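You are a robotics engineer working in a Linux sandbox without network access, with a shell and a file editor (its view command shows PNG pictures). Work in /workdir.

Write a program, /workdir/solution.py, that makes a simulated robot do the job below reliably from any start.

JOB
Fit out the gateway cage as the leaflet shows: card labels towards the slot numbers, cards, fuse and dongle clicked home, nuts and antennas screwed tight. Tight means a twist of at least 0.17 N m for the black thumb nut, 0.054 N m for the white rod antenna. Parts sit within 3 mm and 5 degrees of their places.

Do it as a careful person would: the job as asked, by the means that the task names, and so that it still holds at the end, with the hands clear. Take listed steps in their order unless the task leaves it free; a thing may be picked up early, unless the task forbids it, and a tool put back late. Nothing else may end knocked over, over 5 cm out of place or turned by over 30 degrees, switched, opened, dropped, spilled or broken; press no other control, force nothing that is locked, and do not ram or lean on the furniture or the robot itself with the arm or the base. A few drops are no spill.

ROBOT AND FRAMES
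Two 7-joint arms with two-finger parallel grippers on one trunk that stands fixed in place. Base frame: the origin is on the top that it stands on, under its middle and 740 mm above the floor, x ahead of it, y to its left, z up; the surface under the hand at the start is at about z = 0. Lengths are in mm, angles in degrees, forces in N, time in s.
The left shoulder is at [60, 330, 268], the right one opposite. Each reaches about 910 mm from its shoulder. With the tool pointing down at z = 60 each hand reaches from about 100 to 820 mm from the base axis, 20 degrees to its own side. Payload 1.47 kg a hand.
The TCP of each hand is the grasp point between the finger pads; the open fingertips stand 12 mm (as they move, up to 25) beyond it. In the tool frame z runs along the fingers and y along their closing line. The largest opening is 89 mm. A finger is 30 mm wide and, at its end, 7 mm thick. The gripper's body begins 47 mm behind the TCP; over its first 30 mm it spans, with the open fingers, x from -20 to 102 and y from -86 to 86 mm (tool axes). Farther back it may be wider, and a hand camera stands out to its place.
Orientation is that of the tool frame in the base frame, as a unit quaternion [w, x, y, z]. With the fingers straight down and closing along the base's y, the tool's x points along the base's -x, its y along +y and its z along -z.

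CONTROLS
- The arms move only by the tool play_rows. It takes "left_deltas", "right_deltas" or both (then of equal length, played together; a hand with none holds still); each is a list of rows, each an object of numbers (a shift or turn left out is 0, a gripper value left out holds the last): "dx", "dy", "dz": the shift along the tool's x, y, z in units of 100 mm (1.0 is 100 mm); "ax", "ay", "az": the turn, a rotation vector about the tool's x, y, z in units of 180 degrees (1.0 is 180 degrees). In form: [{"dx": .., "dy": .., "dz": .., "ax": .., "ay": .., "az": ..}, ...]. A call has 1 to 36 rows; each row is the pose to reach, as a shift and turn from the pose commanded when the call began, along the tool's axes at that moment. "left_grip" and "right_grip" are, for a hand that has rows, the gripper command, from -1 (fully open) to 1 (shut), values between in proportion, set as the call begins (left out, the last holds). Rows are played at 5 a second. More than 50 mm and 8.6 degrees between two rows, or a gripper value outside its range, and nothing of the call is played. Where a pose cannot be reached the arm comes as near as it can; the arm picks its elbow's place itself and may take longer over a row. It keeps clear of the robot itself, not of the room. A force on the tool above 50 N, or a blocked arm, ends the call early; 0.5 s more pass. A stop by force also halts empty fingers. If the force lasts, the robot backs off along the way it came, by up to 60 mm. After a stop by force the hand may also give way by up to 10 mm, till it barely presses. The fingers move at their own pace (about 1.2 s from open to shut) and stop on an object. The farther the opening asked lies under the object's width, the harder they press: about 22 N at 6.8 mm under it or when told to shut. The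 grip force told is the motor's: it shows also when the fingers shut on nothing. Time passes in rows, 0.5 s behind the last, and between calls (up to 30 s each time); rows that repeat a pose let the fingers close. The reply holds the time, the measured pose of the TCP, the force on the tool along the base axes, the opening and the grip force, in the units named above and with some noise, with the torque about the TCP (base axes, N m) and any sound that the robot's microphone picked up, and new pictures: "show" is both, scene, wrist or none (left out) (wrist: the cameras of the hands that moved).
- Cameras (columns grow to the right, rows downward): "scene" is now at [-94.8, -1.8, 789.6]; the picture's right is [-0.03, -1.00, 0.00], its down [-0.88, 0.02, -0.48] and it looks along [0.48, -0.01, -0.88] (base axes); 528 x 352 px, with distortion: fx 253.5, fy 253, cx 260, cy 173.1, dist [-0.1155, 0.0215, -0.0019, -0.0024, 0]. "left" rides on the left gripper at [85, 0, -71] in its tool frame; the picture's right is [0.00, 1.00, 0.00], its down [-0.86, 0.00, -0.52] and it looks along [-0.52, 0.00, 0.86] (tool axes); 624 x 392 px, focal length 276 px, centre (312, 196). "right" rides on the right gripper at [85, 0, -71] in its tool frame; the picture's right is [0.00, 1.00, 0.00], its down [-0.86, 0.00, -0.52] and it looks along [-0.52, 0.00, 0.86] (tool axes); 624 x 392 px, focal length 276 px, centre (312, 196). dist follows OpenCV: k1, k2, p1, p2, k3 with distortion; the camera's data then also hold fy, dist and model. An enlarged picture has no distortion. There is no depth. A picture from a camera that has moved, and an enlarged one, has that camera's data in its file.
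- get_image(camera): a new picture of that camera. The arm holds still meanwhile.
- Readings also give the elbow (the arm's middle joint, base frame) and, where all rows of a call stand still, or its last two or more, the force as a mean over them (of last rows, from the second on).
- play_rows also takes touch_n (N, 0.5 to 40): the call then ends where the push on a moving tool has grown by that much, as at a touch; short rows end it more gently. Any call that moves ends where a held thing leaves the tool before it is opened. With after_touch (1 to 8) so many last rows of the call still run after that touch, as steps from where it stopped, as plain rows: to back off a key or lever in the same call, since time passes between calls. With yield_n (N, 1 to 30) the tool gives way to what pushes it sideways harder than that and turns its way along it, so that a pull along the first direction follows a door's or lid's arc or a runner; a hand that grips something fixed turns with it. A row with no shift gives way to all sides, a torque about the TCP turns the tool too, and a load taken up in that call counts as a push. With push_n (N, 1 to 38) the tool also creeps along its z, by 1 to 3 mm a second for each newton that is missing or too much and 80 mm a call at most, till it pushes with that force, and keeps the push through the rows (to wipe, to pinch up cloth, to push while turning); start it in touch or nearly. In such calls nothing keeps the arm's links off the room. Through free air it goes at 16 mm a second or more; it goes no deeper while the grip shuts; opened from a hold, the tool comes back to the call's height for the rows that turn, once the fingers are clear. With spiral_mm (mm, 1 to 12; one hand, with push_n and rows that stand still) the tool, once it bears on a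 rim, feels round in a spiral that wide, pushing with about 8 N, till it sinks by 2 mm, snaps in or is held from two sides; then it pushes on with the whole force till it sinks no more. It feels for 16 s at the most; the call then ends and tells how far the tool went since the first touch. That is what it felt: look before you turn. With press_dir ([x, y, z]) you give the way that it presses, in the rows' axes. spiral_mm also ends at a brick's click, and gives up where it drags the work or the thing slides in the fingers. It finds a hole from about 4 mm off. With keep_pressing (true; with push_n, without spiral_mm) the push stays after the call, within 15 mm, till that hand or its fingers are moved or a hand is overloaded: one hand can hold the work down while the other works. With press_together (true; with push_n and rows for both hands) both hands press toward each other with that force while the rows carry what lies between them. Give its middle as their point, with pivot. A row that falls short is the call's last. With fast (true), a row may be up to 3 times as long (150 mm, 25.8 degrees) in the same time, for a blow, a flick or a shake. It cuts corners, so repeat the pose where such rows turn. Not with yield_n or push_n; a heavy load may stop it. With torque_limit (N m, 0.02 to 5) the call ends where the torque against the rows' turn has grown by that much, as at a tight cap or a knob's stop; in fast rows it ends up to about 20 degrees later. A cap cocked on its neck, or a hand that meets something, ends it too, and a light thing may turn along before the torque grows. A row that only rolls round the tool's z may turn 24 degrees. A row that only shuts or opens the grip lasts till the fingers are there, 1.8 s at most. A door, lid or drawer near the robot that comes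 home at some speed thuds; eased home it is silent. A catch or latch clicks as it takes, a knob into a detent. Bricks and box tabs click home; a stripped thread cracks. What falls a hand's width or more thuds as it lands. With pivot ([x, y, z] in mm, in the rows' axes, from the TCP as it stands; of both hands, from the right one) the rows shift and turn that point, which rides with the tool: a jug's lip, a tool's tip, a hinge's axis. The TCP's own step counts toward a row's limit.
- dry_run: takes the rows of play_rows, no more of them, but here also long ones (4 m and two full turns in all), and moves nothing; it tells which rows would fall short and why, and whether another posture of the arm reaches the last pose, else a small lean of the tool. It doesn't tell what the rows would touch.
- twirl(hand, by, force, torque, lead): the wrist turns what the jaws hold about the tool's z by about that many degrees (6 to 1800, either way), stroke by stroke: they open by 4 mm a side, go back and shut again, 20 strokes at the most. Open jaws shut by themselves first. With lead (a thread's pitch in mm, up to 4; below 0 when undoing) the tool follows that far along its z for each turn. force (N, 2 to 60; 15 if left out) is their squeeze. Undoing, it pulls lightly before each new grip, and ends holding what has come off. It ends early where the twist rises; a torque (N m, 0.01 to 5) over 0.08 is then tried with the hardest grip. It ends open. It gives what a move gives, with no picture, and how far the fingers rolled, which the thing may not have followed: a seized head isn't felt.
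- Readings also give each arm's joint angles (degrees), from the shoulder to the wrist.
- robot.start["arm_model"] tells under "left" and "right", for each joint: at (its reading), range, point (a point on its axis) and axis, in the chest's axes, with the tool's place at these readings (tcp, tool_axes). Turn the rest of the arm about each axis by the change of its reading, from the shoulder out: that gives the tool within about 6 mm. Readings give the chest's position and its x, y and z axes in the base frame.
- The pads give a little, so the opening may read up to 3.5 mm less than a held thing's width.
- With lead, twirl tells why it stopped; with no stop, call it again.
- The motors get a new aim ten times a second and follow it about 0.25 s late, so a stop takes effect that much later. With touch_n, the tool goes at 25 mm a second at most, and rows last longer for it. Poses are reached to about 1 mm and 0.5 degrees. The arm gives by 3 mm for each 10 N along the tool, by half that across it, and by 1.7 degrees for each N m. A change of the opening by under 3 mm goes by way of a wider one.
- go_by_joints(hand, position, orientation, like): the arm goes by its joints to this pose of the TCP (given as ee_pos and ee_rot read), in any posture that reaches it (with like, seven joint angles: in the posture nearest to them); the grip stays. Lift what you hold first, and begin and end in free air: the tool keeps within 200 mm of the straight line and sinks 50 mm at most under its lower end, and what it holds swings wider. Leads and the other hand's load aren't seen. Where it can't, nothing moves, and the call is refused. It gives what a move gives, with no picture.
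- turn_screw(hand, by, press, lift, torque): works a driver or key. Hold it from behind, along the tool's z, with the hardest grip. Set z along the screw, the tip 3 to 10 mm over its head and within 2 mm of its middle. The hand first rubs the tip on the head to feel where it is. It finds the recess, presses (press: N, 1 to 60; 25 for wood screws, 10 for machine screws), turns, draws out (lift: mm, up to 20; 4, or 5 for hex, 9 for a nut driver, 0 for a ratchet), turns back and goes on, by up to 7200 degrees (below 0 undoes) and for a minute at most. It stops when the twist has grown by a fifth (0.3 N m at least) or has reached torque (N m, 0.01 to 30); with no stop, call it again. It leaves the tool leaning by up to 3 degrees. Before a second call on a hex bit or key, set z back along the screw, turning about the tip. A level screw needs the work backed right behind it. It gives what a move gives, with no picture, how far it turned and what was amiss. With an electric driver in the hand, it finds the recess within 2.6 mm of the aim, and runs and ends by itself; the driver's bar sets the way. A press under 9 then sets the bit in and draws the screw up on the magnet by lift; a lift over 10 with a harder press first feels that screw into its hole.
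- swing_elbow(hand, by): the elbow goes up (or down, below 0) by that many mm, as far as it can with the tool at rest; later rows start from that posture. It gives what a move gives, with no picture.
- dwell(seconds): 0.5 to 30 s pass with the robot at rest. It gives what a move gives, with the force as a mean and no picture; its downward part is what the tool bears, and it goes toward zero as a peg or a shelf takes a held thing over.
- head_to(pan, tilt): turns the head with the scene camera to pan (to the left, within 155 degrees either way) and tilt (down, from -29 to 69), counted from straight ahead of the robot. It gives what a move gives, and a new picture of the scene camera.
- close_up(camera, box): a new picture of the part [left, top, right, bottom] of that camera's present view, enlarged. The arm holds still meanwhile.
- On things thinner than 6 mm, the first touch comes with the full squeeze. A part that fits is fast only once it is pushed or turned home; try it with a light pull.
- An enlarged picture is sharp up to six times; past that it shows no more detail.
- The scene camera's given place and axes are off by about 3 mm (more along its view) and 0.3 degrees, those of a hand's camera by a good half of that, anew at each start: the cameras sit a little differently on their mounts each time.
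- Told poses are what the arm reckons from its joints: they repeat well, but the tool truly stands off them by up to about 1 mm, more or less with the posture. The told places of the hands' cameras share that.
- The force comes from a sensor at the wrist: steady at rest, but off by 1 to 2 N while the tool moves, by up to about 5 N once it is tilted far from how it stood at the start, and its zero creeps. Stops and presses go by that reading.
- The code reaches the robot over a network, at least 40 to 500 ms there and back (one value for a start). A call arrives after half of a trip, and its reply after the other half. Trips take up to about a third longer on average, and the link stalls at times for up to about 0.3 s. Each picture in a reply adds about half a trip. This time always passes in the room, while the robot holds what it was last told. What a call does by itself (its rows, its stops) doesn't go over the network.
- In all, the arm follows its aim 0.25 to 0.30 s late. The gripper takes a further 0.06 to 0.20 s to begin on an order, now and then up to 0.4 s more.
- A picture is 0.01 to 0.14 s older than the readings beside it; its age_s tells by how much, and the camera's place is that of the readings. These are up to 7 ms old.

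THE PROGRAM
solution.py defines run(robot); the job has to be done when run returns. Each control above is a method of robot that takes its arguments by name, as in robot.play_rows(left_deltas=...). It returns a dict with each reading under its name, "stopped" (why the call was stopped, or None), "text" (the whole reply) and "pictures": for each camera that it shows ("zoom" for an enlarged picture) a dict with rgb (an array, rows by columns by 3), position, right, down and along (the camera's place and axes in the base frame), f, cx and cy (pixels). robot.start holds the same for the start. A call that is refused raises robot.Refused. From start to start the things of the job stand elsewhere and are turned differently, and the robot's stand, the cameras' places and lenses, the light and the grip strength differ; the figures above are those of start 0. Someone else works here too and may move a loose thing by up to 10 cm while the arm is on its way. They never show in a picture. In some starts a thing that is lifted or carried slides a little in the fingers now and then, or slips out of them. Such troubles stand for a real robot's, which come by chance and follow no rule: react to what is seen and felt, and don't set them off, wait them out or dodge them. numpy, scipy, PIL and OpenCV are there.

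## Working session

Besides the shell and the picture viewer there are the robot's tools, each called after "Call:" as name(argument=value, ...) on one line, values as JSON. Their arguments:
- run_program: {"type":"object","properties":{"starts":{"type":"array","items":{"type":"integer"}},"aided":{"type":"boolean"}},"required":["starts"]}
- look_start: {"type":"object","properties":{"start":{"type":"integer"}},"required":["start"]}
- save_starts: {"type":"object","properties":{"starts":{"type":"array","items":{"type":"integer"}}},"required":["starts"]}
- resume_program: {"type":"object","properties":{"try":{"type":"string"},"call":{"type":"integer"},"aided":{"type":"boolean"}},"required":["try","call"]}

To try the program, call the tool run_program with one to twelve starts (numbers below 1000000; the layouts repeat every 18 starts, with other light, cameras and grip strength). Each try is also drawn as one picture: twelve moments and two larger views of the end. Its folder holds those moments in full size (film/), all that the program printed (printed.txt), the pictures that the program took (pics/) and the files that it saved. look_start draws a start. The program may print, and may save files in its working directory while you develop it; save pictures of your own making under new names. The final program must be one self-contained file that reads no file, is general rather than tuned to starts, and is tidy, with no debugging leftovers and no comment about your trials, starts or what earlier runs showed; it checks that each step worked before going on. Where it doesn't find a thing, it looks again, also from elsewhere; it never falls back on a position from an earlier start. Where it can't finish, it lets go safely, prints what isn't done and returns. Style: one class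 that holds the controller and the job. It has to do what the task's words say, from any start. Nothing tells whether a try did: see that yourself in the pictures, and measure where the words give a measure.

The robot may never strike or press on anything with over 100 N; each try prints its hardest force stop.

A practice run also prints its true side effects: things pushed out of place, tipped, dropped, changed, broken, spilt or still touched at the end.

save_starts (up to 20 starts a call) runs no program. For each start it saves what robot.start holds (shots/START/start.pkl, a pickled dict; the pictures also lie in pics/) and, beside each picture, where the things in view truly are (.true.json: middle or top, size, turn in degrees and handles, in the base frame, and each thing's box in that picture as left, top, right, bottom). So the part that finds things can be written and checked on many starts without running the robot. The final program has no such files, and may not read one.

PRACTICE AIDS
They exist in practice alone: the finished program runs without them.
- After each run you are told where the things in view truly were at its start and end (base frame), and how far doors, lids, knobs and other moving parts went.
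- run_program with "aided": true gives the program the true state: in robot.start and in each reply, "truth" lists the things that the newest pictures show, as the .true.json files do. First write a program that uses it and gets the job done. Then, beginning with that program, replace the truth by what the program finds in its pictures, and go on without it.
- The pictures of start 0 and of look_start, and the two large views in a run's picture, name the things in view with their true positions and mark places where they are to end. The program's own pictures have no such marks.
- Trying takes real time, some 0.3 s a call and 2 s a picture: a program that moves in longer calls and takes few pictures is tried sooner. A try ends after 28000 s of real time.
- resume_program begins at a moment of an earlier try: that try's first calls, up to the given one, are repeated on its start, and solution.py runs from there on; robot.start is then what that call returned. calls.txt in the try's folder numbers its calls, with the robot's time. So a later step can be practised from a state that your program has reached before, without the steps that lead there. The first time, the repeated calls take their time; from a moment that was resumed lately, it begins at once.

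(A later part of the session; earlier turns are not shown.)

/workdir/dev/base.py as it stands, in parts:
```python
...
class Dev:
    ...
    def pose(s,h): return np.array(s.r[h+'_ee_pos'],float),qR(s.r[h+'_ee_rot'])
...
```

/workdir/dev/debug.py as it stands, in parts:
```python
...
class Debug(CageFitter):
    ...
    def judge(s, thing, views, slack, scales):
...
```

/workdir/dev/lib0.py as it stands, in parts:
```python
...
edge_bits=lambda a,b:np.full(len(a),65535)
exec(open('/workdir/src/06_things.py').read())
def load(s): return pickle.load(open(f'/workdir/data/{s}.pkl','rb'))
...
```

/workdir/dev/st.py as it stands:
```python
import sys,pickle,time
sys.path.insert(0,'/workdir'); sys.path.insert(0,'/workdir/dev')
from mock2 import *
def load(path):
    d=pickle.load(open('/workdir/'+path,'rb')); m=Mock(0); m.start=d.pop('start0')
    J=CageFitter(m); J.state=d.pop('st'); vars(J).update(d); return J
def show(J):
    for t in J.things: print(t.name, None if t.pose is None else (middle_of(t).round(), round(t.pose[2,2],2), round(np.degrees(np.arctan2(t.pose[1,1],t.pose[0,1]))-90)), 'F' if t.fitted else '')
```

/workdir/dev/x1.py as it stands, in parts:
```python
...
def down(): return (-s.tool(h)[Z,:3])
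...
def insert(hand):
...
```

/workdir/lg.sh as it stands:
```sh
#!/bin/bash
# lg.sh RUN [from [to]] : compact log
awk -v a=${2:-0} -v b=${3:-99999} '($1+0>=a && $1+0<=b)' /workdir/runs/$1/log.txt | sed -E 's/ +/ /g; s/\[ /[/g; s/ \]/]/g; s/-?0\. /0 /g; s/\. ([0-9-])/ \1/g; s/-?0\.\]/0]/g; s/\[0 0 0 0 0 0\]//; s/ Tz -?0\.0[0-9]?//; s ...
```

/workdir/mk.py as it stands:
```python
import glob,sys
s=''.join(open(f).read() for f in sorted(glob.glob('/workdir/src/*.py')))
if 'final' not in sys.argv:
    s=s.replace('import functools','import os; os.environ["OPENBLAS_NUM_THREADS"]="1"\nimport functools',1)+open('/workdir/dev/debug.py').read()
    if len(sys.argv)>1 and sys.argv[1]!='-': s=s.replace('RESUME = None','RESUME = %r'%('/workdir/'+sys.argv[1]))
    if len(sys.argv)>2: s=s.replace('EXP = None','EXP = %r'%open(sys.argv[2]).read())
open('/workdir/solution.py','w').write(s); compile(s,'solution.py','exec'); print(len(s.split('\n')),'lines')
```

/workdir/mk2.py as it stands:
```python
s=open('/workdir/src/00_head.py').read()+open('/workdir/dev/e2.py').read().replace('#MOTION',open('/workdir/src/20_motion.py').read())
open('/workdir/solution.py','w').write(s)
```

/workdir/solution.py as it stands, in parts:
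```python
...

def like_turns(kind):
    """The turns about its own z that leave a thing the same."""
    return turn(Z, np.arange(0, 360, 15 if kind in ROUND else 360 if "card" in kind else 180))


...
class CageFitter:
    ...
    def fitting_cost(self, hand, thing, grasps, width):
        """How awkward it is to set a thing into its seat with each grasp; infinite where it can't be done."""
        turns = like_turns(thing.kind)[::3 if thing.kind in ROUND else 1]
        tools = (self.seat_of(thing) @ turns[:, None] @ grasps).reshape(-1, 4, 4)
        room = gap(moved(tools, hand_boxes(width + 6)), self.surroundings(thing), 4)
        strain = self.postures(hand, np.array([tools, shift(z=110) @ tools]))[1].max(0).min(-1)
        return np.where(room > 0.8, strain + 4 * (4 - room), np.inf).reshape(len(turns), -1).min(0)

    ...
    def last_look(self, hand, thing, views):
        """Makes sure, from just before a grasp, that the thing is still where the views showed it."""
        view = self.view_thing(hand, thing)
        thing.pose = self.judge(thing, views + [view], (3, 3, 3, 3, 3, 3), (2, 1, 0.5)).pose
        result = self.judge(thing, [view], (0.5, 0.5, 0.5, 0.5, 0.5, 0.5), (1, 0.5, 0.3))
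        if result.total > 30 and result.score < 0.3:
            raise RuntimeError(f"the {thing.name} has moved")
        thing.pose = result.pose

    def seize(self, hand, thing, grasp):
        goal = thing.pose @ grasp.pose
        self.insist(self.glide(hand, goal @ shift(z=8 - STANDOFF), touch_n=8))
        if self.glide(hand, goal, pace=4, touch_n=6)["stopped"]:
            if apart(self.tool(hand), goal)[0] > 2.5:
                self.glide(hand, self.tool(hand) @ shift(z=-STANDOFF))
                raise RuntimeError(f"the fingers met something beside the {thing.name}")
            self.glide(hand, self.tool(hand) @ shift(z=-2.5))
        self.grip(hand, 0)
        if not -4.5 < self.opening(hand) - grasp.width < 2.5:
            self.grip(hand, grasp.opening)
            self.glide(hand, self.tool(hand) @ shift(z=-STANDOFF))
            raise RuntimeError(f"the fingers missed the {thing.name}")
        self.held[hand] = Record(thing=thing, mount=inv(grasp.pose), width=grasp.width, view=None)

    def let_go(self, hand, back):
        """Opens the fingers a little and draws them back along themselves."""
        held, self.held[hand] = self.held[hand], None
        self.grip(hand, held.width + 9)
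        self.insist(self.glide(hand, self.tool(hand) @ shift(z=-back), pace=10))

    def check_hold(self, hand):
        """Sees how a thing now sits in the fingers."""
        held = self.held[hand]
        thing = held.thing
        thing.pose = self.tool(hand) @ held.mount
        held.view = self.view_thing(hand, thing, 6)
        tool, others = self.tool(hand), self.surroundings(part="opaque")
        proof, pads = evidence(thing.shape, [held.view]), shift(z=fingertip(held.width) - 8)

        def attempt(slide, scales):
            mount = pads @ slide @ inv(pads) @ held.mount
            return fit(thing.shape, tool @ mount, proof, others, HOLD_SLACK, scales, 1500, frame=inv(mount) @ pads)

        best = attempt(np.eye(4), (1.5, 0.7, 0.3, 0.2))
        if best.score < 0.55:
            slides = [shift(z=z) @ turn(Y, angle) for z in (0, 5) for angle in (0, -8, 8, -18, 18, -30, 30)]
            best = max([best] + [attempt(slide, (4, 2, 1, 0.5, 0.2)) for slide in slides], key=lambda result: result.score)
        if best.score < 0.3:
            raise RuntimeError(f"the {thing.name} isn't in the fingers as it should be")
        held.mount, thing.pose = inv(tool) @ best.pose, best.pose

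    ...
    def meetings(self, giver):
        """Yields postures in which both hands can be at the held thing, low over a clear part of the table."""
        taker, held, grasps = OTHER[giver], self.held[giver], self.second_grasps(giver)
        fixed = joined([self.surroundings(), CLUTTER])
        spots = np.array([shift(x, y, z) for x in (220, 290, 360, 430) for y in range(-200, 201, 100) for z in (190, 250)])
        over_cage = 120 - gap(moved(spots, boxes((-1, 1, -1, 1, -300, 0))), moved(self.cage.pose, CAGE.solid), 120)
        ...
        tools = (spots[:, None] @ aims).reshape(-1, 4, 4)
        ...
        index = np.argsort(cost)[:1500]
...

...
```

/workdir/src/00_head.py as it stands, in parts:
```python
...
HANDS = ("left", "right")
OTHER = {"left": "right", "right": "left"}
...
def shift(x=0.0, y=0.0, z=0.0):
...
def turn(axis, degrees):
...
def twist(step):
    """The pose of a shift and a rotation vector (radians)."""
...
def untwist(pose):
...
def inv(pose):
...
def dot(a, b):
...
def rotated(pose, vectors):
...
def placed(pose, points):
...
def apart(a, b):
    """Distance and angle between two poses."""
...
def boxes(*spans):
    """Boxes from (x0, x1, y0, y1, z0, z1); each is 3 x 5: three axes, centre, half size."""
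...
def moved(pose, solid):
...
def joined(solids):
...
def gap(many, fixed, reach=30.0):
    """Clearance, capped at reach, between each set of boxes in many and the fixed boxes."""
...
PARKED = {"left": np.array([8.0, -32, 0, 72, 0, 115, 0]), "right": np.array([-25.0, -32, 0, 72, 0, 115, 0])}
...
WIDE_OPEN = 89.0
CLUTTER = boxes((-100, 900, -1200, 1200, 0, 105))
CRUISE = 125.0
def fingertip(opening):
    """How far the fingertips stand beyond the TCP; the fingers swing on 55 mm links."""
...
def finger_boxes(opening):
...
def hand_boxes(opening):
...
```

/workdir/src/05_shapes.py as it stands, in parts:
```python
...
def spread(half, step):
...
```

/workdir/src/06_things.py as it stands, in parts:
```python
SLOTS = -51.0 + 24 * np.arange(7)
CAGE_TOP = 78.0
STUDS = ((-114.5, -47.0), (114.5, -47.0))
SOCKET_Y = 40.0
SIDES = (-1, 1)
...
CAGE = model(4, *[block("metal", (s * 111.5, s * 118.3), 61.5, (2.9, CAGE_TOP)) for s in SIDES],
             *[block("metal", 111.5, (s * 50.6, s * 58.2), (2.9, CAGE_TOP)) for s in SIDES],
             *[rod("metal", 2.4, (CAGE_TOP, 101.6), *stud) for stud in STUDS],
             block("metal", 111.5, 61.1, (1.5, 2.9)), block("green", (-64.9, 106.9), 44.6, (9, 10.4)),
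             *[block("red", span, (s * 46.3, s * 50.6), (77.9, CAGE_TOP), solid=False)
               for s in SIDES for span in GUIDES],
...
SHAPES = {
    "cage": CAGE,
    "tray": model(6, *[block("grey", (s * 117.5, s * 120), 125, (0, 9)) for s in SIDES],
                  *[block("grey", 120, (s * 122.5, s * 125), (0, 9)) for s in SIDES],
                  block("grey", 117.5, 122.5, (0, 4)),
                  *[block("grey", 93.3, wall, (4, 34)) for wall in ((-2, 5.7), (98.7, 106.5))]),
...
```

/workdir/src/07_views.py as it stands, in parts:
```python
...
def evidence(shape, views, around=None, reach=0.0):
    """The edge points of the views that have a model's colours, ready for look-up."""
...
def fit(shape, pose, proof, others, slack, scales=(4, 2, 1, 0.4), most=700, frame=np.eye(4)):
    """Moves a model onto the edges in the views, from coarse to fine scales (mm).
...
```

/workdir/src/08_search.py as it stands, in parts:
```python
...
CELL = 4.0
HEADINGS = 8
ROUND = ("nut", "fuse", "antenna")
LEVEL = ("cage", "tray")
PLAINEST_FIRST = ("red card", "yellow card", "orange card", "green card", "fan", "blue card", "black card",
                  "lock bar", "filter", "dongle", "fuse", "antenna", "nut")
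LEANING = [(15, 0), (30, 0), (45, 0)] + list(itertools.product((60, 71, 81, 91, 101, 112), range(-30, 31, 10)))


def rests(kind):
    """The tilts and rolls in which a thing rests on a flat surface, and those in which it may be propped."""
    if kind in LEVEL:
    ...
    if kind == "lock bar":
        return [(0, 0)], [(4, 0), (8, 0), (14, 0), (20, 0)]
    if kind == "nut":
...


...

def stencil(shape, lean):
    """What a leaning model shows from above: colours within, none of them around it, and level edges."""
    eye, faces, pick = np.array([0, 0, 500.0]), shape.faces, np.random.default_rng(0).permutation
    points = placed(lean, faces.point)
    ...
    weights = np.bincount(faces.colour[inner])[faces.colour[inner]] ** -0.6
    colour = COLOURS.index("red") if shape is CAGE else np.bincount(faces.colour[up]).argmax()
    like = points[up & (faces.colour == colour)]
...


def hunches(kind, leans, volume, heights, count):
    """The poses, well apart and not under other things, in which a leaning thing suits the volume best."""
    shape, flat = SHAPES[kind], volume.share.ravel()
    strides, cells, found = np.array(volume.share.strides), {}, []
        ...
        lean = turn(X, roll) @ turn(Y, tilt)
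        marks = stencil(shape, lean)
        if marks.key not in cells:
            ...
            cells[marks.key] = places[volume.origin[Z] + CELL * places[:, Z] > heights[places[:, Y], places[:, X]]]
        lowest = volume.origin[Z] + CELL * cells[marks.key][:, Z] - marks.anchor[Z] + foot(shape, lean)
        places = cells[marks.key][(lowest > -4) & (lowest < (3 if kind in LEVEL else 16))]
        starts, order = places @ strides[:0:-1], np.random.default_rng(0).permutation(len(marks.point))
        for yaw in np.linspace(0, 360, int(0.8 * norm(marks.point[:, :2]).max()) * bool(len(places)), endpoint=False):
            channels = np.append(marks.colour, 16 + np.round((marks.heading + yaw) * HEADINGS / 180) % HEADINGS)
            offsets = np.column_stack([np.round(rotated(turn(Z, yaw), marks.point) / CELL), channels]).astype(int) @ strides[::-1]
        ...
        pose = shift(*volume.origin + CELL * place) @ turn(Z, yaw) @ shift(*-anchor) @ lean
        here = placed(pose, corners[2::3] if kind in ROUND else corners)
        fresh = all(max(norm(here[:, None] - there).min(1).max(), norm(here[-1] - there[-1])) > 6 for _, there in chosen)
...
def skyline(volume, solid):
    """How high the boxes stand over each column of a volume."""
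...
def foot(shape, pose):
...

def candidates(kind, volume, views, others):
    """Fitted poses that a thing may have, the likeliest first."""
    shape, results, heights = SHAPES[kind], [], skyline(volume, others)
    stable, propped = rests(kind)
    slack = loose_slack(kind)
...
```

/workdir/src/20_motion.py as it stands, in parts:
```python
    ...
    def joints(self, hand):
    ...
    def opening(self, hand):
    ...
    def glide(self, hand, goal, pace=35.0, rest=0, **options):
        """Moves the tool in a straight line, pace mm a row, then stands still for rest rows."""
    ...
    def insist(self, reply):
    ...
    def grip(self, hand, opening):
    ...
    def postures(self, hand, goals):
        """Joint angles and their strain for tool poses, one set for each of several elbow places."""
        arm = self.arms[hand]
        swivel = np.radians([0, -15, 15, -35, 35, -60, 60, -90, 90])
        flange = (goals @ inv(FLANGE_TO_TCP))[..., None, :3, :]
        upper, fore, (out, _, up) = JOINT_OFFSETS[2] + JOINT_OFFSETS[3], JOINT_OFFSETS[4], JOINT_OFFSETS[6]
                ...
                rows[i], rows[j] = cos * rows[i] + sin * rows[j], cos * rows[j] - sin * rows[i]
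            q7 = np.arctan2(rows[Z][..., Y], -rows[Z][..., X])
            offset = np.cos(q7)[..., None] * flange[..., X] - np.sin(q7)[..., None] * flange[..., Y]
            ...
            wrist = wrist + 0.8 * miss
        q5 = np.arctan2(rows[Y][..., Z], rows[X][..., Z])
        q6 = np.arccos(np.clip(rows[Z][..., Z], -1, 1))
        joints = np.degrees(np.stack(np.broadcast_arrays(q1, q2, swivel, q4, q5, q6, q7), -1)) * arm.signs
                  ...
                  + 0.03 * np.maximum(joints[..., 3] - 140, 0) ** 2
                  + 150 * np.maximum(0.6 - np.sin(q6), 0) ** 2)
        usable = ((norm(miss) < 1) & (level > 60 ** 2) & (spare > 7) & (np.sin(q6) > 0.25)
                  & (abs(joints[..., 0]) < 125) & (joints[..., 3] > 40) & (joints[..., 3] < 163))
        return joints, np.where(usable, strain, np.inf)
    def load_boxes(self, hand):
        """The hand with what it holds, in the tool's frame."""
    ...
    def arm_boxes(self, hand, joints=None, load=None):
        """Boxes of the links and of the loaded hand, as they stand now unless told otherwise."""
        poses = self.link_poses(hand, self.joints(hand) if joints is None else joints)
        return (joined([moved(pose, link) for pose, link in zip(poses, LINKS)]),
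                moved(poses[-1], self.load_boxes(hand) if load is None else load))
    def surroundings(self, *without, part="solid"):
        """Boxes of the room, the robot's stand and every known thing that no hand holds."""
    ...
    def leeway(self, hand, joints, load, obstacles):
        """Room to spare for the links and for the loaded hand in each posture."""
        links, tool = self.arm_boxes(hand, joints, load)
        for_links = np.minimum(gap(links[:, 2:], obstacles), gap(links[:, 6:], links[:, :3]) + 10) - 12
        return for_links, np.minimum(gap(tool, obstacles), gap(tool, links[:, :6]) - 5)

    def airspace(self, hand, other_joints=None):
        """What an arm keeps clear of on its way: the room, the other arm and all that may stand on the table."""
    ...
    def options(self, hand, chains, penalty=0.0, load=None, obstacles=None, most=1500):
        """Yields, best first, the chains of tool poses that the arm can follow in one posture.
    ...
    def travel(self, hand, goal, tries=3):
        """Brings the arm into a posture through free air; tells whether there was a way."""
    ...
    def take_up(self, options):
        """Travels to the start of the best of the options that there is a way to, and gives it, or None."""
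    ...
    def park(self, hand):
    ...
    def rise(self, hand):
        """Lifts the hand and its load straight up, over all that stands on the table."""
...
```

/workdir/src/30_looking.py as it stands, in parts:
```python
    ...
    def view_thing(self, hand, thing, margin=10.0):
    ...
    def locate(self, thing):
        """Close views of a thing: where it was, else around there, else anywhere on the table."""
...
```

View /workdir/v/a.png

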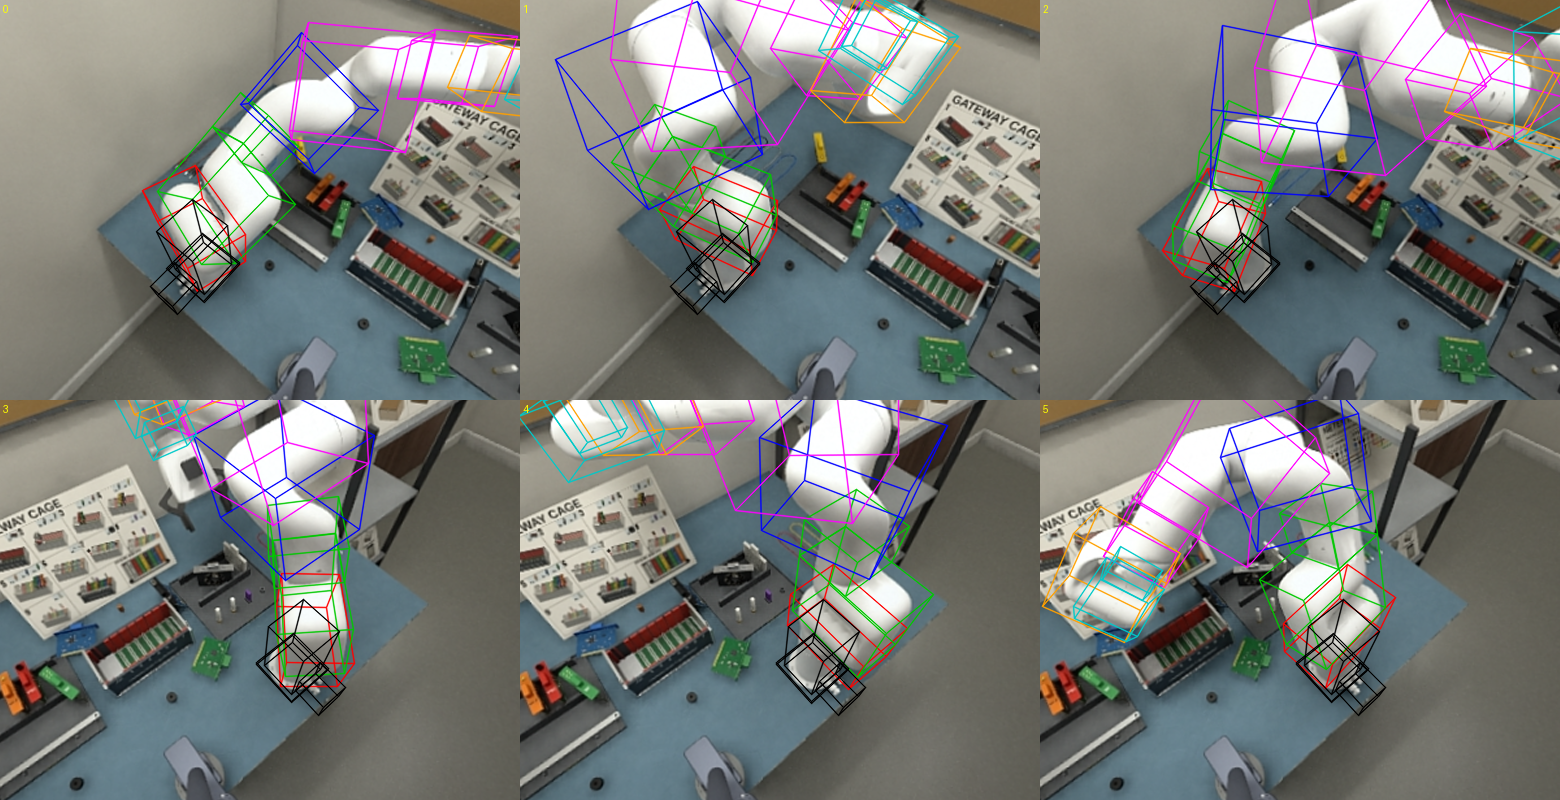

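```bash
cd /workdir && python - <<'E'
p='src/00_head.py'
s=open(p).read()
a=s.index('LINKS = '); b=s.index('MAST = ')
s=s[:a]+'''RIGHT_LINKS = (boxes((-50, 50, -52, 118, -60, 50)),
               boxes((-48, 48, -46, 118, 0, 155), (-48, 48, -46, 46, 155, 225)),
               boxes((-48, 100, -48, 70, -75, 48)),
               boxes((-100, 45, -102, 48, -45, 60), (-120, -20, -102, 48, 60, 155), (-122, -33, -45, 45, 155, 230)),
               boxes((-42, 42, -86, 46, -120, 42)),
               boxes((-116, 40, -45, 55, -45, 45), (-116, -36, -40, 40, 45, 97)))
LINKS = {"right": RIGHT_LINKS,
         "left": [moved(shift(y=-2 * link[:, Y, 3]), link[:, None])[:, 0] for link in RIGHT_LINKS]}
COLUMN = boxes((-50, 50, -50, 50, -268, -60), (-62, 62, -62, 62, -268, -255), (-125, -50, -35, 35, -268, -200))
'''+s[b:]
open(p,'w').write(s)
p='src/20_motion.py'
s=open(p).read()
s=s.replace("zip(poses, LINKS)]","zip(poses, LINKS[hand])]")
s=s.replace("""        swivel = np.radians([0, -15, 15, -35, 35, -60, 60, -90, 90])
""","""        swivel = np.radians([0, -15, 15, -35, 35, -60, 60, -90, 90, -10, 10, -25, 25, -50, 50])
        flip = np.repeat([1, -1], [9, 6])
""")
s=s.replace("q7 = np.arctan2(rows[Z][..., Y], -rows[Z][..., X])","q7 = np.arctan2(flip * rows[Z][..., Y], -flip * rows[Z][..., X])")
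s=s.replace("q5 = np.arctan2(rows[Y][..., Z], rows[X][..., Z])","q5 = np.arctan2(flip * rows[Y][..., Z], flip * rows[X][..., Z])")
s=s.replace("q6 = np.arccos(","q6 = flip * np.arccos(")
s=s.replace("0.6 - np.sin(q6)","0.6 - abs(np.sin(q6))").replace("(np.sin(q6) > 0.25)","(abs(np.sin(q6)) > 0.25)")
s=s.replace("gap(links[:, 6:], links[:, :3]) + 10","gap(links[:, 7:], links[:, :3]) + 10").replace("gap(tool, links[:, :6])","gap(tool, links[:, :7])")
s=s.replace("(abs(joints[..., 0]) < 125)","(abs(joints[..., 0]) < 150)").replace("joints[..., 3] < 163","joints[..., 3] < 168")
open(p,'w').write(s)
E
python mk.py; python - <<'E'
import sys; sys.path.insert(0,'/workdir/dev')
from st import *
J=load('runs/014_start3/state0410.pkl')
for r in (110,140,170,200,240,280):
  for z in (40,160):
    T=shift(60+r*.7,-330-r*.7,z)@turn(Z,-45)@turn(X,180)
    q,c=J.postures('right',T); l,hh=J.leeway('right',q,hand_boxes(45),J.airspace('right',PARKED['left']))
    k=c.argmin()
    print(r,z,' '.join('%3.0f'%x for x in c),q[k].round(),l[k].round(),hh[k].round())
E
```

```text
1611 lines
110 40 inf inf inf inf inf inf inf inf inf inf inf inf inf inf inf [ -45. -130.    0. -157.    0.  107.   -0.] -105.0 -67.0
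110 160 inf inf inf inf inf inf inf inf inf inf inf  44  44 inf inf [   5.  -48.  -25.  164.  159.  -63. -138.] -10.0 -30.0
140 40 inf inf inf inf inf inf inf inf inf inf inf inf inf inf inf [ -45.  -78.    0. -164.    0.   62.   -0.] -65.0 -59.0
140 160 inf inf inf inf inf inf inf inf inf inf inf  40  40 inf inf [  -4.  -37.  -25.  159.  162.  -57. -149.] 18.0 -0.0
170 40 inf inf inf inf inf inf inf inf inf inf inf inf inf  62  62 [  11.   -8.  -50.  160.  166.  -26. -161.] 18.0 -59.0
170 160 inf inf inf inf inf inf inf inf inf inf inf  39  39  42  42 [  -9.  -28.  -25.  153.  166.  -54. -158.] 18.0 25.0
200 40 inf inf inf inf inf inf inf inf inf inf inf inf inf inf inf [ -45.  -34.    0. -177.    0.   31.   -0.] 2.0 -59.0
200 160 inf inf inf inf inf inf inf inf inf inf inf inf inf  33  33 [  27.  -37.  -50.  150.  148.  -60. -134.] 18.0 25.0
240 40 inf inf inf inf inf inf inf inf inf inf inf inf inf  48  48 [ -90.    9.   50.  146.  165.  -29. -162.] 18.0 -59.0
240 160  28  28  28  32  32 inf inf inf inf inf inf inf inf  42  42 [-45. -46.   0. 166.   0.  60.  -0.] 18.0 25.0
280 40  38  39  39  43  43  52  52 inf inf inf inf inf inf  35  35 [ -87.   17.   50.  139.  155.  -32. -152.] 18.0 -59.0
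280 160  15  16  16  21  21 inf inf inf inf inf inf inf inf inf inf [-45. -35.   0. 160.   0.  55.  -0.] 18.0 25.0
```

```bash
cd /workdir && ./lg.sh 014_start3 310 313 | cut -c1-120; cat > src/09_grasps.py <<'E'


# ---------------------------------------------------------------- ways to hold the things

def handhold(frame, width, half, cost=0.0, least=90.0):
    """Two opposite faces. The fingers close along the frame's y and best come along its z."""
    return Record(frame=frame, width=width, half=half, cost=cost, least=least)


def handholds(kind):
    above, beside = turn(X, 180), turn(Y, 90) @ turn(Z, 90)
    if kind in ROUND:
        middle, width, half = {"nut": (9.5, 23.7, 7.5), "fuse": (23, 14, 11), "antenna": (33, 12.6, 31)}[kind]
        return [handhold(shift(z=middle) @ above, width, (4, half), least=50)]
    if kind == "dongle":
        return [handhold(shift(z=27) @ turn(Z, 90) @ above, 9, (8, 17)), handhold(shift(z=27) @ above, 18, (4, 17), 8, 55)]
    if kind == "lock bar":
        return [handhold(shift(x, 0, 4.3) @ turn(X, roll), width, (15, half), 0.4 * abs(x), 150)
                for x in (-45, 0, 45) for roll, width, half in ((180, 14.2, 4.3), (90, 8.6, 7.1))]
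    middle, width = (1.2, 2.4) if "card" in kind else (-33, 70.4) if kind == "fan" else (-34.2, 67.5)
    return [handhold(shift(z=11.5) @ above, 30, (4.5 if kind == "filter" else 6, 8.5), least=70),
            *[handhold(shift(0, 42 * end, middle) @ beside, width, (14, 4.6 if kind == "filter" else 11.5),
                       20 * (end > 0 and "card" in kind)) for end in SIDES]]


def hands_at(tools, widths, spare, back=0.0):
    """Boxes of hands at tool poses, shut on the widths, opened by spare, and so drawn back."""
    widths, index = np.unique(np.broadcast_to(widths, len(tools)), return_inverse=True)
    opened = [hand_boxes(min(width + spare, WIDE_OPEN)) for width in widths]
    swept = [joined([finger_boxes(width)[::4], hand] + [moved(shift(z=-back), hand)] * (back > 0))
             for width, hand in zip(widths, opened)]
    return moved(tools, np.array(swept)[index])


@functools.cache
def grasps_of(kind):
    """The tool poses in a thing's frame whose pads cover enough of a handhold.

    Each has a width, a cost and a further cost as the grasp that fits the thing. Those of a round
    thing repeat, turned about its axis, after the first distinct ones.
    """
    rows = []
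    for hold in handholds(kind):
        angle, side, depth = (values.ravel() for values in np.meshgrid(
            np.arange(-180, 180, 15), (0, -4, 4, -8, 8, -13, 13, -19, 19, -26, 26), (5.5, 7, 8.5, 10, 12, 14, 17, 20)))
        face = np.array([(x, 0, z) for x in spread(hold.half[0], 0.5) for z in spread(hold.half[1], 0.5)])
        local = placed(inv(turn(Y, angle) @ shift(side)), face)
        along = np.where(abs(local[..., X]) < 15, local[..., Z], 1e3)
        tips = along.min(1) - 0.25 + depth
        area = 0.25 * (along < np.minimum(tips, 99)[:, None]).sum(1)
        angle, side, depth, tips, area = (values[area >= hold.least] for values in (angle, side, depth, tips, area))
        poses = hold.frame @ turn(Y, angle) @ shift(side, 0, tips - fingertip(hold.width))
        own = gap(hands_at(poses, hold.width + 5, 9), SHAPES[kind].solid)
        cost = hold.cost + 30 * hold.least / np.minimum(area, 2.6 * hold.least) + 0.2 * abs(side) + 0.05 * depth
        lean = np.where(hold.frame[Z, Z] < -0.9, abs(angle), 180)
        final = np.where(lean + abs(side) == 0 if kind in TIGHT else lean <= 45, 0.035 * lean ** 2, np.inf)
        rows += [[values[own > 1.5] for values in (poses @ turn(Z, flip), np.full(len(cost), hold.width), cost, final)]
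                 for flip in (0, 180)]
    poses, width, cost, final = map(np.concatenate, zip(*rows))
    spins = turn(Z, np.arange(0, 180, 15 if kind in ROUND else 180))
    return Record(poses=(spins[:, None] @ poses).reshape(-1, 4, 4), width=np.tile(width, len(spins)),
                  cost=np.tile(cost, len(spins)), final=final)


def like_turns(kind, step=15):
    """The turns about its own z that leave a thing the same."""
    return turn(Z, np.arange(0, 360, step if kind in ROUND else 360 if "card" in kind else 180))


def slant(tools):
    """How far tools point from straight down."""
    return np.degrees(np.arccos(np.clip(-tools[..., Z, Z], -1, 1)))


def lowest_point(solid):
    return (solid[..., Z, 3] - dot(abs(solid[..., Z, :3]), solid[..., 4])).min(-1)


def middle_of(thing):
    return placed(thing.pose, thing.shape.centre[None])[0]


def levelled(pose):
    return shift(*pose[:2, 3]) @ turn(Z, np.degrees(np.arctan2(pose[Y, X] - pose[X, Y], pose[X, X] + pose[Y, Y])))
E
python - <<'E'
p='/workdir/src/05_shapes.py'
s=open(p).read().rstrip('\n')+'''


def combined(shape, part, pose):
    """A model with another one fixed to it."""
    def merged(mine, theirs):
        return Record(**{key: np.concatenate([getattr(mine, key), values if values.ndim == 1 else
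                                              placed(pose, values) if key == "point" else rotated(pose, values)])
                         for key, values in vars(theirs).items()})

    return Record(edges=merged(shape.edges, part.edges), faces=merged(shape.faces, part.faces),
                  solid=joined([shape.solid, moved(pose, part.solid)]),
                  opaque=joined([shape.opaque, moved(pose, part.opaque)]), centre=shape.centre, radius=shape.radius)
'''
open(p,'w').write(s)
p='/workdir/src/06_things.py'
s='\n\n'+open(p).read().strip('\n')+'''
ROUND = ("nut", "fuse", "antenna")
LEVEL = ("cage", "tray")
UNLATCHED = ("fan", "filter", "lock bar")
TIGHT = {"nut": 0.17, "antenna": 0.054}
# How high over its seat a part first meets it; cards, fan and filter have the depth of the cage.
ENTRY = {"lock bar": 21.2, "nut": 12.4, "fuse": 10.0, "dongle": 9.1, "antenna": 7.0}
CAGE_DEPTH = 68.1
'''
open(p,'w').write(s)
p='/workdir/src/08_search.py'
s=open(p).read()
s=s.replace('''ROUND = ("nut", "fuse", "antenna")
LEVEL = ("cage", "tray")
''','')
s=s.replace('''def hunches(kind, leans, volume, heights, count):''','''def hunches(thing, leans, volume, heights, support, count):''')
s=s.replace('''shape, flat = SHAPES[kind], volume.share.ravel()''','''shape, flat = thing.shape, volume.share.ravel()''')
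s=s.replace('''        lowest = volume.origin[Z] + CELL * cells[marks.key][:, Z] - marks.anchor[Z] + foot(shape, lean)
        places = cells[marks.key][(lowest > -4) & (lowest < (3 if kind in LEVEL else 16))]
''','''        places = cells[marks.key]
        lowest = volume.origin[Z] + CELL * places[:, Z] - marks.anchor[Z] + foot(shape, lean)
        places = places[(lowest > -4) & (lowest < support[places[:, Y], places[:, X]])]
''')
s=s.replace("corners[2::3] if kind in ROUND","corners[2::3] if thing.kind in ROUND")
s=s.replace("def stencil(shape, lean):","def stencil(thing, lean):").replace("marks = stencil(shape, lean)","marks = stencil(thing, lean)")
s=s.replace('''    eye, faces, pick = np.array([0, 0, 500.0]), shape.faces,''','''    shape = thing.shape
    eye, faces, pick = np.array([0, 0, 500.0]), shape.faces,''')
s=s.replace('if shape is CAGE else','if thing.kind == "cage" else')
s=s.replace('''def candidates(kind, volume, views, others):
    """Fitted poses that a thing may have, the likeliest first."""
    shape, results, heights = SHAPES[kind], [], skyline(volume, others)
''','''def candidates(thing, volume, views, others):
    """Fitted poses that a thing may have, the likeliest first; one that was lifted may lie on other things."""
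    kind, shape, results, heights = thing.kind, thing.shape, [], skyline(volume, others)
    support = (3 if kind in LEVEL else 16) + thing.lifted * cv2.dilate(heights.clip(0), np.ones((21, 21)))
''')
s=s.replace("hunches(kind, leans, volume, heights, count)","hunches(thing, leans, volume, heights, support, count)")
s=s.replace('return [(0, 0)], [(4, 0), (8, 0), (14, 0), (20, 0)]','return [(0, 0)], [(4, 0), (8, 0), (14, 0), (20, 0), (28, 0), (0, 90)]')
open(p,'w').write(s)
E
cat > src/10_class.py <<'E'


# ---------------------------------------------------------------- the job

PLATES = CAGE_TOP + 2.4
STANDOFF = 35.0             # from where the fingers go straight in to a grasp
HANDOVER, REGRASP = 35, 200  # what a handover, and putting down to grasp anew, cost beside a posture's strain
HOLD_SLACK = (2, 0.3, 2, 0.7, 5, 2)
SURE, FAIR = 0.5, 0.33      # merits of a fit that needs no closer look, and that counts as found
ATTEMPTS = 9


class CageFitter:
    def __init__(self, robot):
        self.robot, self.state, self.random = robot, dict(robot.start), np.random.default_rng(0)
        self.arms, self.held, self.things = {}, dict.fromkeys(HANDS), []
        for hand in HANDS:
            arm = robot.start["arm_model"][hand]
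            sign = np.sign(arm["axis"][0][Z])
            self.arms[hand] = Record(shoulder=np.add(arm["point"][0], robot.start["chest position"]),
                                     limits=np.array(arm["range"]), signs=np.array([sign, 1] * 3 + [sign]),
                                     camera_error=np.eye(4), gains=None)
        self.room = self.table = None
        self.cage = self.add("cage")
        self.trays = [self.add("tray") for _ in range(2)]
        self.steps = self.leaflet_steps()

    def add(self, kind, seat=None, name=None):
        """Adds a thing to look for; seat is its place in the cage's frame."""
        self.things.append(Record(kind=kind, name=name or kind, shape=SHAPES[kind], seat=seat, pose=None,
                                  entry=ENTRY.get(kind, CAGE_DEPTH), lifted=False, fitted=False, failed=[]))
        return self.things[-1]

    def leaflet_steps(self):
        cards = ((2, "green"), (1, "red"), (4, "black"), (3, "yellow"), (7, "orange"), (6, "blue"), (5, "green"))
        slots = dict(enumerate(SLOTS, 1))
        return [self.add("fan", shift(-77, 0, CAGE_TOP)), self.add("filter", shift(-97, 0, CAGE_TOP)),
                *[self.add(f"{colour} card", shift(slots[n], 0, CAGE_TOP), f"{colour} card of slot {n}") for n, colour in cards],
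                self.add("lock bar", shift(0, STUDS[0][Y], PLATES)),
                *[self.add("nut", shift(*stud, PLATES + 8.8), f"nut {n}") for n, stud in enumerate(STUDS, 1)],
                self.add("fuse", shift(slots[1], SOCKET_Y, PLATES)), self.add("dongle", shift(slots[4], SOCKET_Y, PLATES)),
                *[self.add("antenna", shift(slots[n], SOCKET_Y, CAGE_TOP + 5.5), f"antenna of slot {n}") for n in (3, 7)]]

    def say(self, text):
        print(f"{self.state['time']:6.0f} s  {text}")
E
cat > src/40_handling.py <<'E'

    # ------------------------------------------------------------ choosing grasps

    def seat_of(self, thing):
        return self.cage.pose @ thing.seat

    def fitting_cost(self, hand, thing, grasps, widths):
        """How awkward it is to set a thing into its seat with each grasp; infinite where it can't be done."""
        tools = self.seat_of(thing) @ like_turns(thing.kind, 45)[:, None] @ grasps
        others = self.surroundings(thing)
        room = np.array([gap(hands_at(turned, widths, 7), others, 4) for turned in tools])
        cost = np.where(room > 0.8, 3 * (4 - room), np.inf)
        free = tools[room > 0.8]
        cost[room > 0.8] += self.postures(hand, np.array([free, shift(z=110) @ free]))[1].max(0).min(-1)
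        return cost.min(0)

    def final_costs(self, hand, thing):
        """The same for all the grasps that a thing has."""
        grasps = grasps_of(thing.kind)
        cost, index = grasps.final.copy(), np.flatnonzero(np.isfinite(grasps.final))
        cost[index] += self.fitting_cost(hand, thing, grasps.poses[index], grasps.width[index])
        return np.resize(cost, len(grasps.poses))

    def pick_options(self, thing):
        """Ways to grasp a thing with either hand, best first by the cost of all that has to follow."""
        grasps, others, found = grasps_of(thing.kind), self.surroundings(thing), []
        finals = {hand: self.final_costs(hand, thing) for hand in HANDS}
        tools = thing.pose @ grasps.poses
        cost = grasps.cost + 0.008 * slant(tools) ** 2
        for failed in thing.failed:
            cost += 40 * np.exp(-np.add(*apart(failed, tools)) / 20)
        least = cost + np.minimum(np.minimum(*finals.values()), HANDOVER + 15)
        order = np.flatnonzero(slant(tools) < 62)
        order = order[np.argsort(least[order])]
        for first in range(0, len(order), 600):
            index = order[first:first + 600]
            if found and found[0].cost < least[index[0]] + 20:
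                break
            spares = np.array([14, 6])
            room = np.array([gap(hands_at(tools[index], grasps.width[index], spare, 25), others, 5) for spare in spares])
            cramped = np.where(room > 0.7, (5 - room) ** 2 + 14 - spares[:, None], np.inf)
            free = np.isfinite(cramped.min(0))
            index, spare, cramped = index[free], spares[cramped.argmin(0)[free]], cramped.min(0)[free]
            before = tools[index] @ shift(z=-STANDOFF)
            chains = np.stack([shift(z=np.maximum(CRUISE + 35 - before[:, Z, 3], 25)) @ before, tools[index],
                               shift(z=max(CRUISE - foot(thing.shape, thing.pose), 50)) @ tools[index]], 1)
            for hand in HANDS if len(index) else ():
                onward = finals[hand][index]
                if not self.in_line(thing):
                    passing = passing_costs(grasps, index[onward > HANDOVER], finals[OTHER[hand]])[index]
                    onward = np.minimum(onward, np.minimum(HANDOVER + passing, REGRASP))
                for option in itertools.islice(self.options(hand, chains, cost[index] + cramped + onward, hand_boxes(45)), 40):
                    k = index[option.index]
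                    option.grasp = Record(pose=grasps.poses[k], width=grasps.width[k], spare=spare[option.index])
                    found.append(option)
            found.sort(key=lambda option: option.cost)
        return found

    def second_grasps(self, giver):
        """The best grasps, each from another direction, that a held thing leaves free for the other hand to fit it with."""
        held = self.held[giver]
        grasps = grasps_of(held.thing.kind)
        cost = grasps.cost + self.final_costs(OTHER[giver], held.thing)
        index = np.flatnonzero(np.isfinite(cost))
        cost[index] += sharing_costs(grasps, index, inv(held.mount), held.width)
        index = np.argsort(cost)[:np.isfinite(cost).sum()]
        firsts = np.unique(grasps.poses[index, :3, :3].round(1) + 0.0, axis=0, return_index=True)[1]
        return [Record(pose=grasps.poses[k], width=grasps.width[k], spare=10, cost=cost[k]) for k in index[np.sort(firsts)][:8]]

    def meetings(self, giver):
        """Yields postures in which both hands can be at the held thing, low over a clear part of the table."""
        taker, held, grasps = OTHER[giver], self.held[giver], self.second_grasps(giver)
        fixed = joined([self.surroundings(), CLUTTER])
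        spots = np.array([shift(x, y, z) for x in (220, 290, 360, 430) for y in range(-200, 201, 100) for z in (190, 250)])
        over_cage = 120 - gap(moved(spots, boxes((-1, 1, -1, 1, -300, 0))), moved(self.cage.pose, CAGE.solid), 120)
        aims = np.array([turn(Z, heading + (-90 if giver == "left" else 90)) @ turn(Y, 90 + dip) @ turn(Z, roll)
                         for heading in (-35, 0, 35) for dip in (25, 45, 65) for roll in range(0, 360, 30)])
        tools = (spots[:, None] @ aims).reshape(-1, 4, 4)
        cost = self.postures(giver, tools)[1].min(-1) + np.repeat(0.2 * over_cage + 0.1 * spots[:, Z, 3], len(aims))
        cost[lowest_point(moved(tools, self.load_boxes(giver))) < CRUISE - 8] = np.inf
        index = np.argsort(cost)[:1000]
        takes = (tools[index] @ held.mount)[:, None] @ np.array([grasp.pose for grasp in grasps]).reshape(-1, 4, 4)
        cost = cost[index, None] + self.postures(taker, takes)[1].min(-1) + [grasp.cost for grasp in grasps]
        for flat in np.argsort(cost, axis=None)[:min(np.isfinite(cost).sum(), 300)]:
            i, k = np.unravel_index(flat, cost.shape)
            give, take = tools[index[i]], takes[i, k]
            giving = next(self.options(giver, np.array([[give, give @ shift(z=-60)]])), None)
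            if giving:
                around = joined([fixed, self.arm_boxes(giver, giving.joints[0])[0]])
                chain = np.array([[take @ shift(z=-50), take]])
                taking = next(self.options(taker, chain, 0, hand_boxes(grasps[k].width + grasps[k].spare), around), None)
                if taking:
                    yield giving, taking, grasps[k]

    def ready_to_fit(self, hand):
        held = self.held[hand]
        grasp = inv(held.mount)
        return (slant(grasp) < (20 if held.thing.kind in TIGHT else 52)
                and self.fitting_cost(hand, held.thing, (grasp @ shift(z=-0.8))[None], held.width)[0] < np.inf)

    # ------------------------------------------------------------ picking up, handing over, putting down

    def grasp(self, thing, views):
        """Takes hold of a thing where the views show it; gives the hand, or None if there is no way to it."""
        for option in self.pick_options(thing)[:80:8]:
            hand, grasp = option.hand, option.grasp
            self.park(OTHER[hand])
            self.grip(hand, grasp.width + grasp.spare)
            if self.travel(hand, option.joints[0]):
                thing.failed.append(thing.pose @ grasp.pose)
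                self.insist(self.glide(hand, thing.pose @ grasp.pose @ shift(z=-STANDOFF), pace=10, touch_n=8))
                self.last_look(hand, thing, views)
                self.seize(hand, thing, grasp)
                thing.failed.pop()
                return hand
        return None

    def last_look(self, hand, thing, views):
        """Makes sure, from just before a grasp, that the thing is still where the views showed it."""
        view = self.view_thing(hand, thing)
        thing.pose = self.judge(thing, views + [view], (3, 3, 3, 3, 3, 3), (2, 1, 0.5)).pose
        result = self.judge(thing, [view], (0.5, 0.5, 0.5, 0.5, 0.5, 0.5), (1, 0.5, 0.3))
        if result.total > 30 and result.score < 0.3:
            raise RuntimeError(f"the {thing.name} has moved")
        thing.pose = result.pose

    def seize(self, hand, thing, grasp):
        goal = thing.pose @ grasp.pose
        self.insist(self.glide(hand, goal @ shift(z=8 - STANDOFF), touch_n=8))
        stopped = self.glide(hand, goal, pace=3, touch_n=5)["stopped"]
        if max(apart(self.tool(hand), goal)) > 3:
            self.draw_back(hand, STANDOFF)
            raise RuntimeError(f"the fingers didn't get round the {thing.name}")
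        if stopped:
            self.draw_back(hand, 1)
        elif apart(self.tool(hand), goal)[0] > 0.5:
            self.glide(hand, goal)
        self.grip(hand, 0)
        if not max(grasp.width - 4, EMPTY) < self.opening(hand) < grasp.width + 2.5:
            self.grip(hand, grasp.width + grasp.spare)
            self.draw_back(hand, STANDOFF)
            raise RuntimeError(f"the fingers missed the {thing.name}")
        error = untwist(inv(self.tool(hand)) @ goal) * [1, 0, 1, 0, 1, 0]
        self.held[hand] = Record(thing=thing, mount=twist(error) @ inv(grasp.pose), width=grasp.width, view=None)

    def draw_back(self, hand, distance):
        self.glide(hand, self.tool(hand) @ shift(z=-distance), pace=10)

    def let_go(self, hand, back):
        """Opens the fingers a little and draws them back along themselves."""
        held, self.held[hand] = self.held[hand], None
        held.thing.pose = self.tool(hand) @ held.mount
        self.grip(hand, held.width + 8)
        self.draw_back(hand, back)

    def lift(self, hand):
        self.held[hand].thing.lifted = True
        self.insist(self.glide(hand, shift(z=40) @ self.tool(hand), pace=6))
        self.rise(hand)
        self.check_hold(hand)

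    def check_hold(self, hand):
        """Sees how a thing now sits in the fingers."""
        held = self.held[hand]
        thing = held.thing
        thing.pose = self.tool(hand) @ held.mount
        held.view = self.view_thing(hand, thing, 8)
        tool, others = self.tool(hand), self.surroundings(part="opaque")
        proof, pads = evidence(thing.shape, [held.view]), shift(z=fingertip(held.width) - 8)

        def attempt(slide, scales):
            mount = pads @ slide @ inv(pads) @ held.mount
            return fit(thing.shape, tool @ mount, proof, others, HOLD_SLACK, scales, 1500, frame=inv(mount) @ pads)

        best = attempt(np.eye(4), (1.5, 0.7, 0.3, 0.2))
        if best.score < 0.55:
            slides = [shift(z=z) @ turn(Y, angle) for z in (0, 5) for angle in (0, -8, 8, -18, 18, -30, 30)]
            best = max([best] + [attempt(slide, (4, 2, 1, 0.5, 0.2)) for slide in slides], key=lambda result: result.score)
        if best.score < 0.3:
            raise RuntimeError(f"the {thing.name} isn't in the fingers as it should be")
        held.mount, thing.pose = inv(tool) @ best.pose, best.pose

    def hand_over(self, giver):
        """Passes a thing to the other hand, in a grasp to fit it with; gives that hand."""
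        taker, thing = OTHER[giver], self.held[giver].thing
        for giving, taking, grasp in itertools.islice(self.meetings(giver), 0, 20, 5):
            if self.travel(giver, giving.joints[0]):
                self.grip(taker, grasp.width + grasp.spare)
                if self.travel(taker, taking.joints[0]):
                    break
        else:
            raise RuntimeError(f"the {thing.name} has to be grasped anew")
        self.check_hold(giver)
        self.insist(self.glide(taker, thing.pose @ grasp.pose @ shift(z=-STANDOFF), touch_n=8))
        self.last_look(taker, thing, [self.held[giver].view])
        self.seize(taker, thing, grasp)
        self.let_go(giver, 60)
        self.park(giver)
        self.check_hold(taker)
        return taker

    def put_down(self, hand):
        """Sets the held thing down on a clear part of the table, in the way of resting that is nearest to hand."""
        held = self.held[hand]
        shape, load, others = held.thing.shape, self.load_boxes(hand), self.surroundings()[1:]
        leans = np.vstack([turn(Y, side * tilt) @ like_turns(held.thing.kind)
                           for tilt, _ in rests(held.thing.kind)[0] for side in SIDES]) @ inv(held.mount)
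        lean = leans[slant(leans).argmin()]
        lean = shift(*-placed(lean @ held.mount, shape.centre[None])[0, :2], -lowest_point(moved(lean, load))) @ lean
        low, high = self.table
        x, y, yaw = (values.ravel() for values in np.meshgrid(
            np.arange(low[X] + 140, high[X] - 200, 25), np.arange(low[Y] + 290, high[Y] - 290, 25), range(0, 360, 90)))
        tools = shift(x, y) @ turn(Z, yaw) @ lean
        room = gap(moved(tools, load), others, 60)
        tools, room = tools[room > 8], room[room > 8]
        self.park(OTHER[hand])
        option = self.take_up(self.options(hand, np.stack([shift(z=CRUISE) @ tools, tools], 1), 2 * (60 - room)))
        if not option:
            raise RuntimeError(f"there is no place to put the {held.thing.name} down")
        if not self.glide(hand, shift(z=10) @ option.poses[1], pace=10, touch_n=6)["stopped"]:
            self.glide(hand, shift(z=-15) @ option.poses[1], pace=1.5, touch_n=3)
        self.let_go(hand, STANDOFF)
        self.rise(hand)

    def move_aside(self, thing):
        hand = self.grasp(thing, self.locate(thing))
        if hand:
            self.lift(hand)
            self.put_down(hand)

    def neighbours(self, thing, lift):
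        """The loose parts with how near they come to a thing that is lifted that much, the nearest first."""
        body = moved(shift(z=lift) @ thing.pose, thing.shape.opaque)[None]
        return sorted(((gap(body, moved(other.pose, other.shape.opaque))[0], other) for other in self.steps
                       if other.pose is not None and other is not thing), key=lambda pair: pair[0])
E
python - <<'E'
p='/workdir/src/09_grasps.py'
s=open(p).read()
s=s.replace('''def like_turns(''','''def sharing_costs(grasps, index, pose, width):
    """How cramped some grasps are by another hand's grasp of the same thing; infinite where they clash."""
    cost = np.full(len(index), np.inf)
    across = grasps.poses[index, :3, Z] @ pose[:3, Z] < 0.55
    if across.any():
        room = gap(hands_at(grasps.poses[index[across]], grasps.width[index[across]], 10), hands_at(pose[None], width, 8)[0], 5)
        cost[across] = np.where(room > 1, (5 - room) ** 2, np.inf)
    return cost


def passing_costs(grasps, index, finals):
    """What it costs, from some grasps, for the other hand to take the thing in one of its final grasps."""
    cost, finals = np.full(len(finals), np.inf), finals + grasps.cost
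    order = np.argsort(finals)[:np.isfinite(finals).sum()]
    for k in order[np.unique(np.geomspace(1, len(order), 40).astype(int)) - 1] if len(order) else ():
        index = index[cost[index] > finals[k] + 5]
        cost[index] = np.minimum(cost[index], finals[k] + sharing_costs(grasps, index, grasps.poses[k], grasps.width[k]))
    return cost


def like_turns(''')
open(p,'w').write(s)
E
```

```text
310 519 l [-0.2 -0.4 27.6 0.3 -0.1 0.2] {touch_n: 6} @ [481.2 -149.6 40.2] F [0.5 0.4 0.7] w 16.0 0.1
311 521 l  {g1.0} @ [481 -149.6 40.2] F [0 -0.1 0.7] w 2.4 24.6
312 523 l [0.2 -3.3 -39.9 0 0 0]  @ [481.2 -149.9 80.5] F [0.6 0.8 -0.3] w 2.4 24.6
313 525 l [0.5 -7.1 -84.2 0 0 0]  @ [480.9 -149.7 164.7] F [0.3 0.5 -0.6] w 2.4 24.9
```

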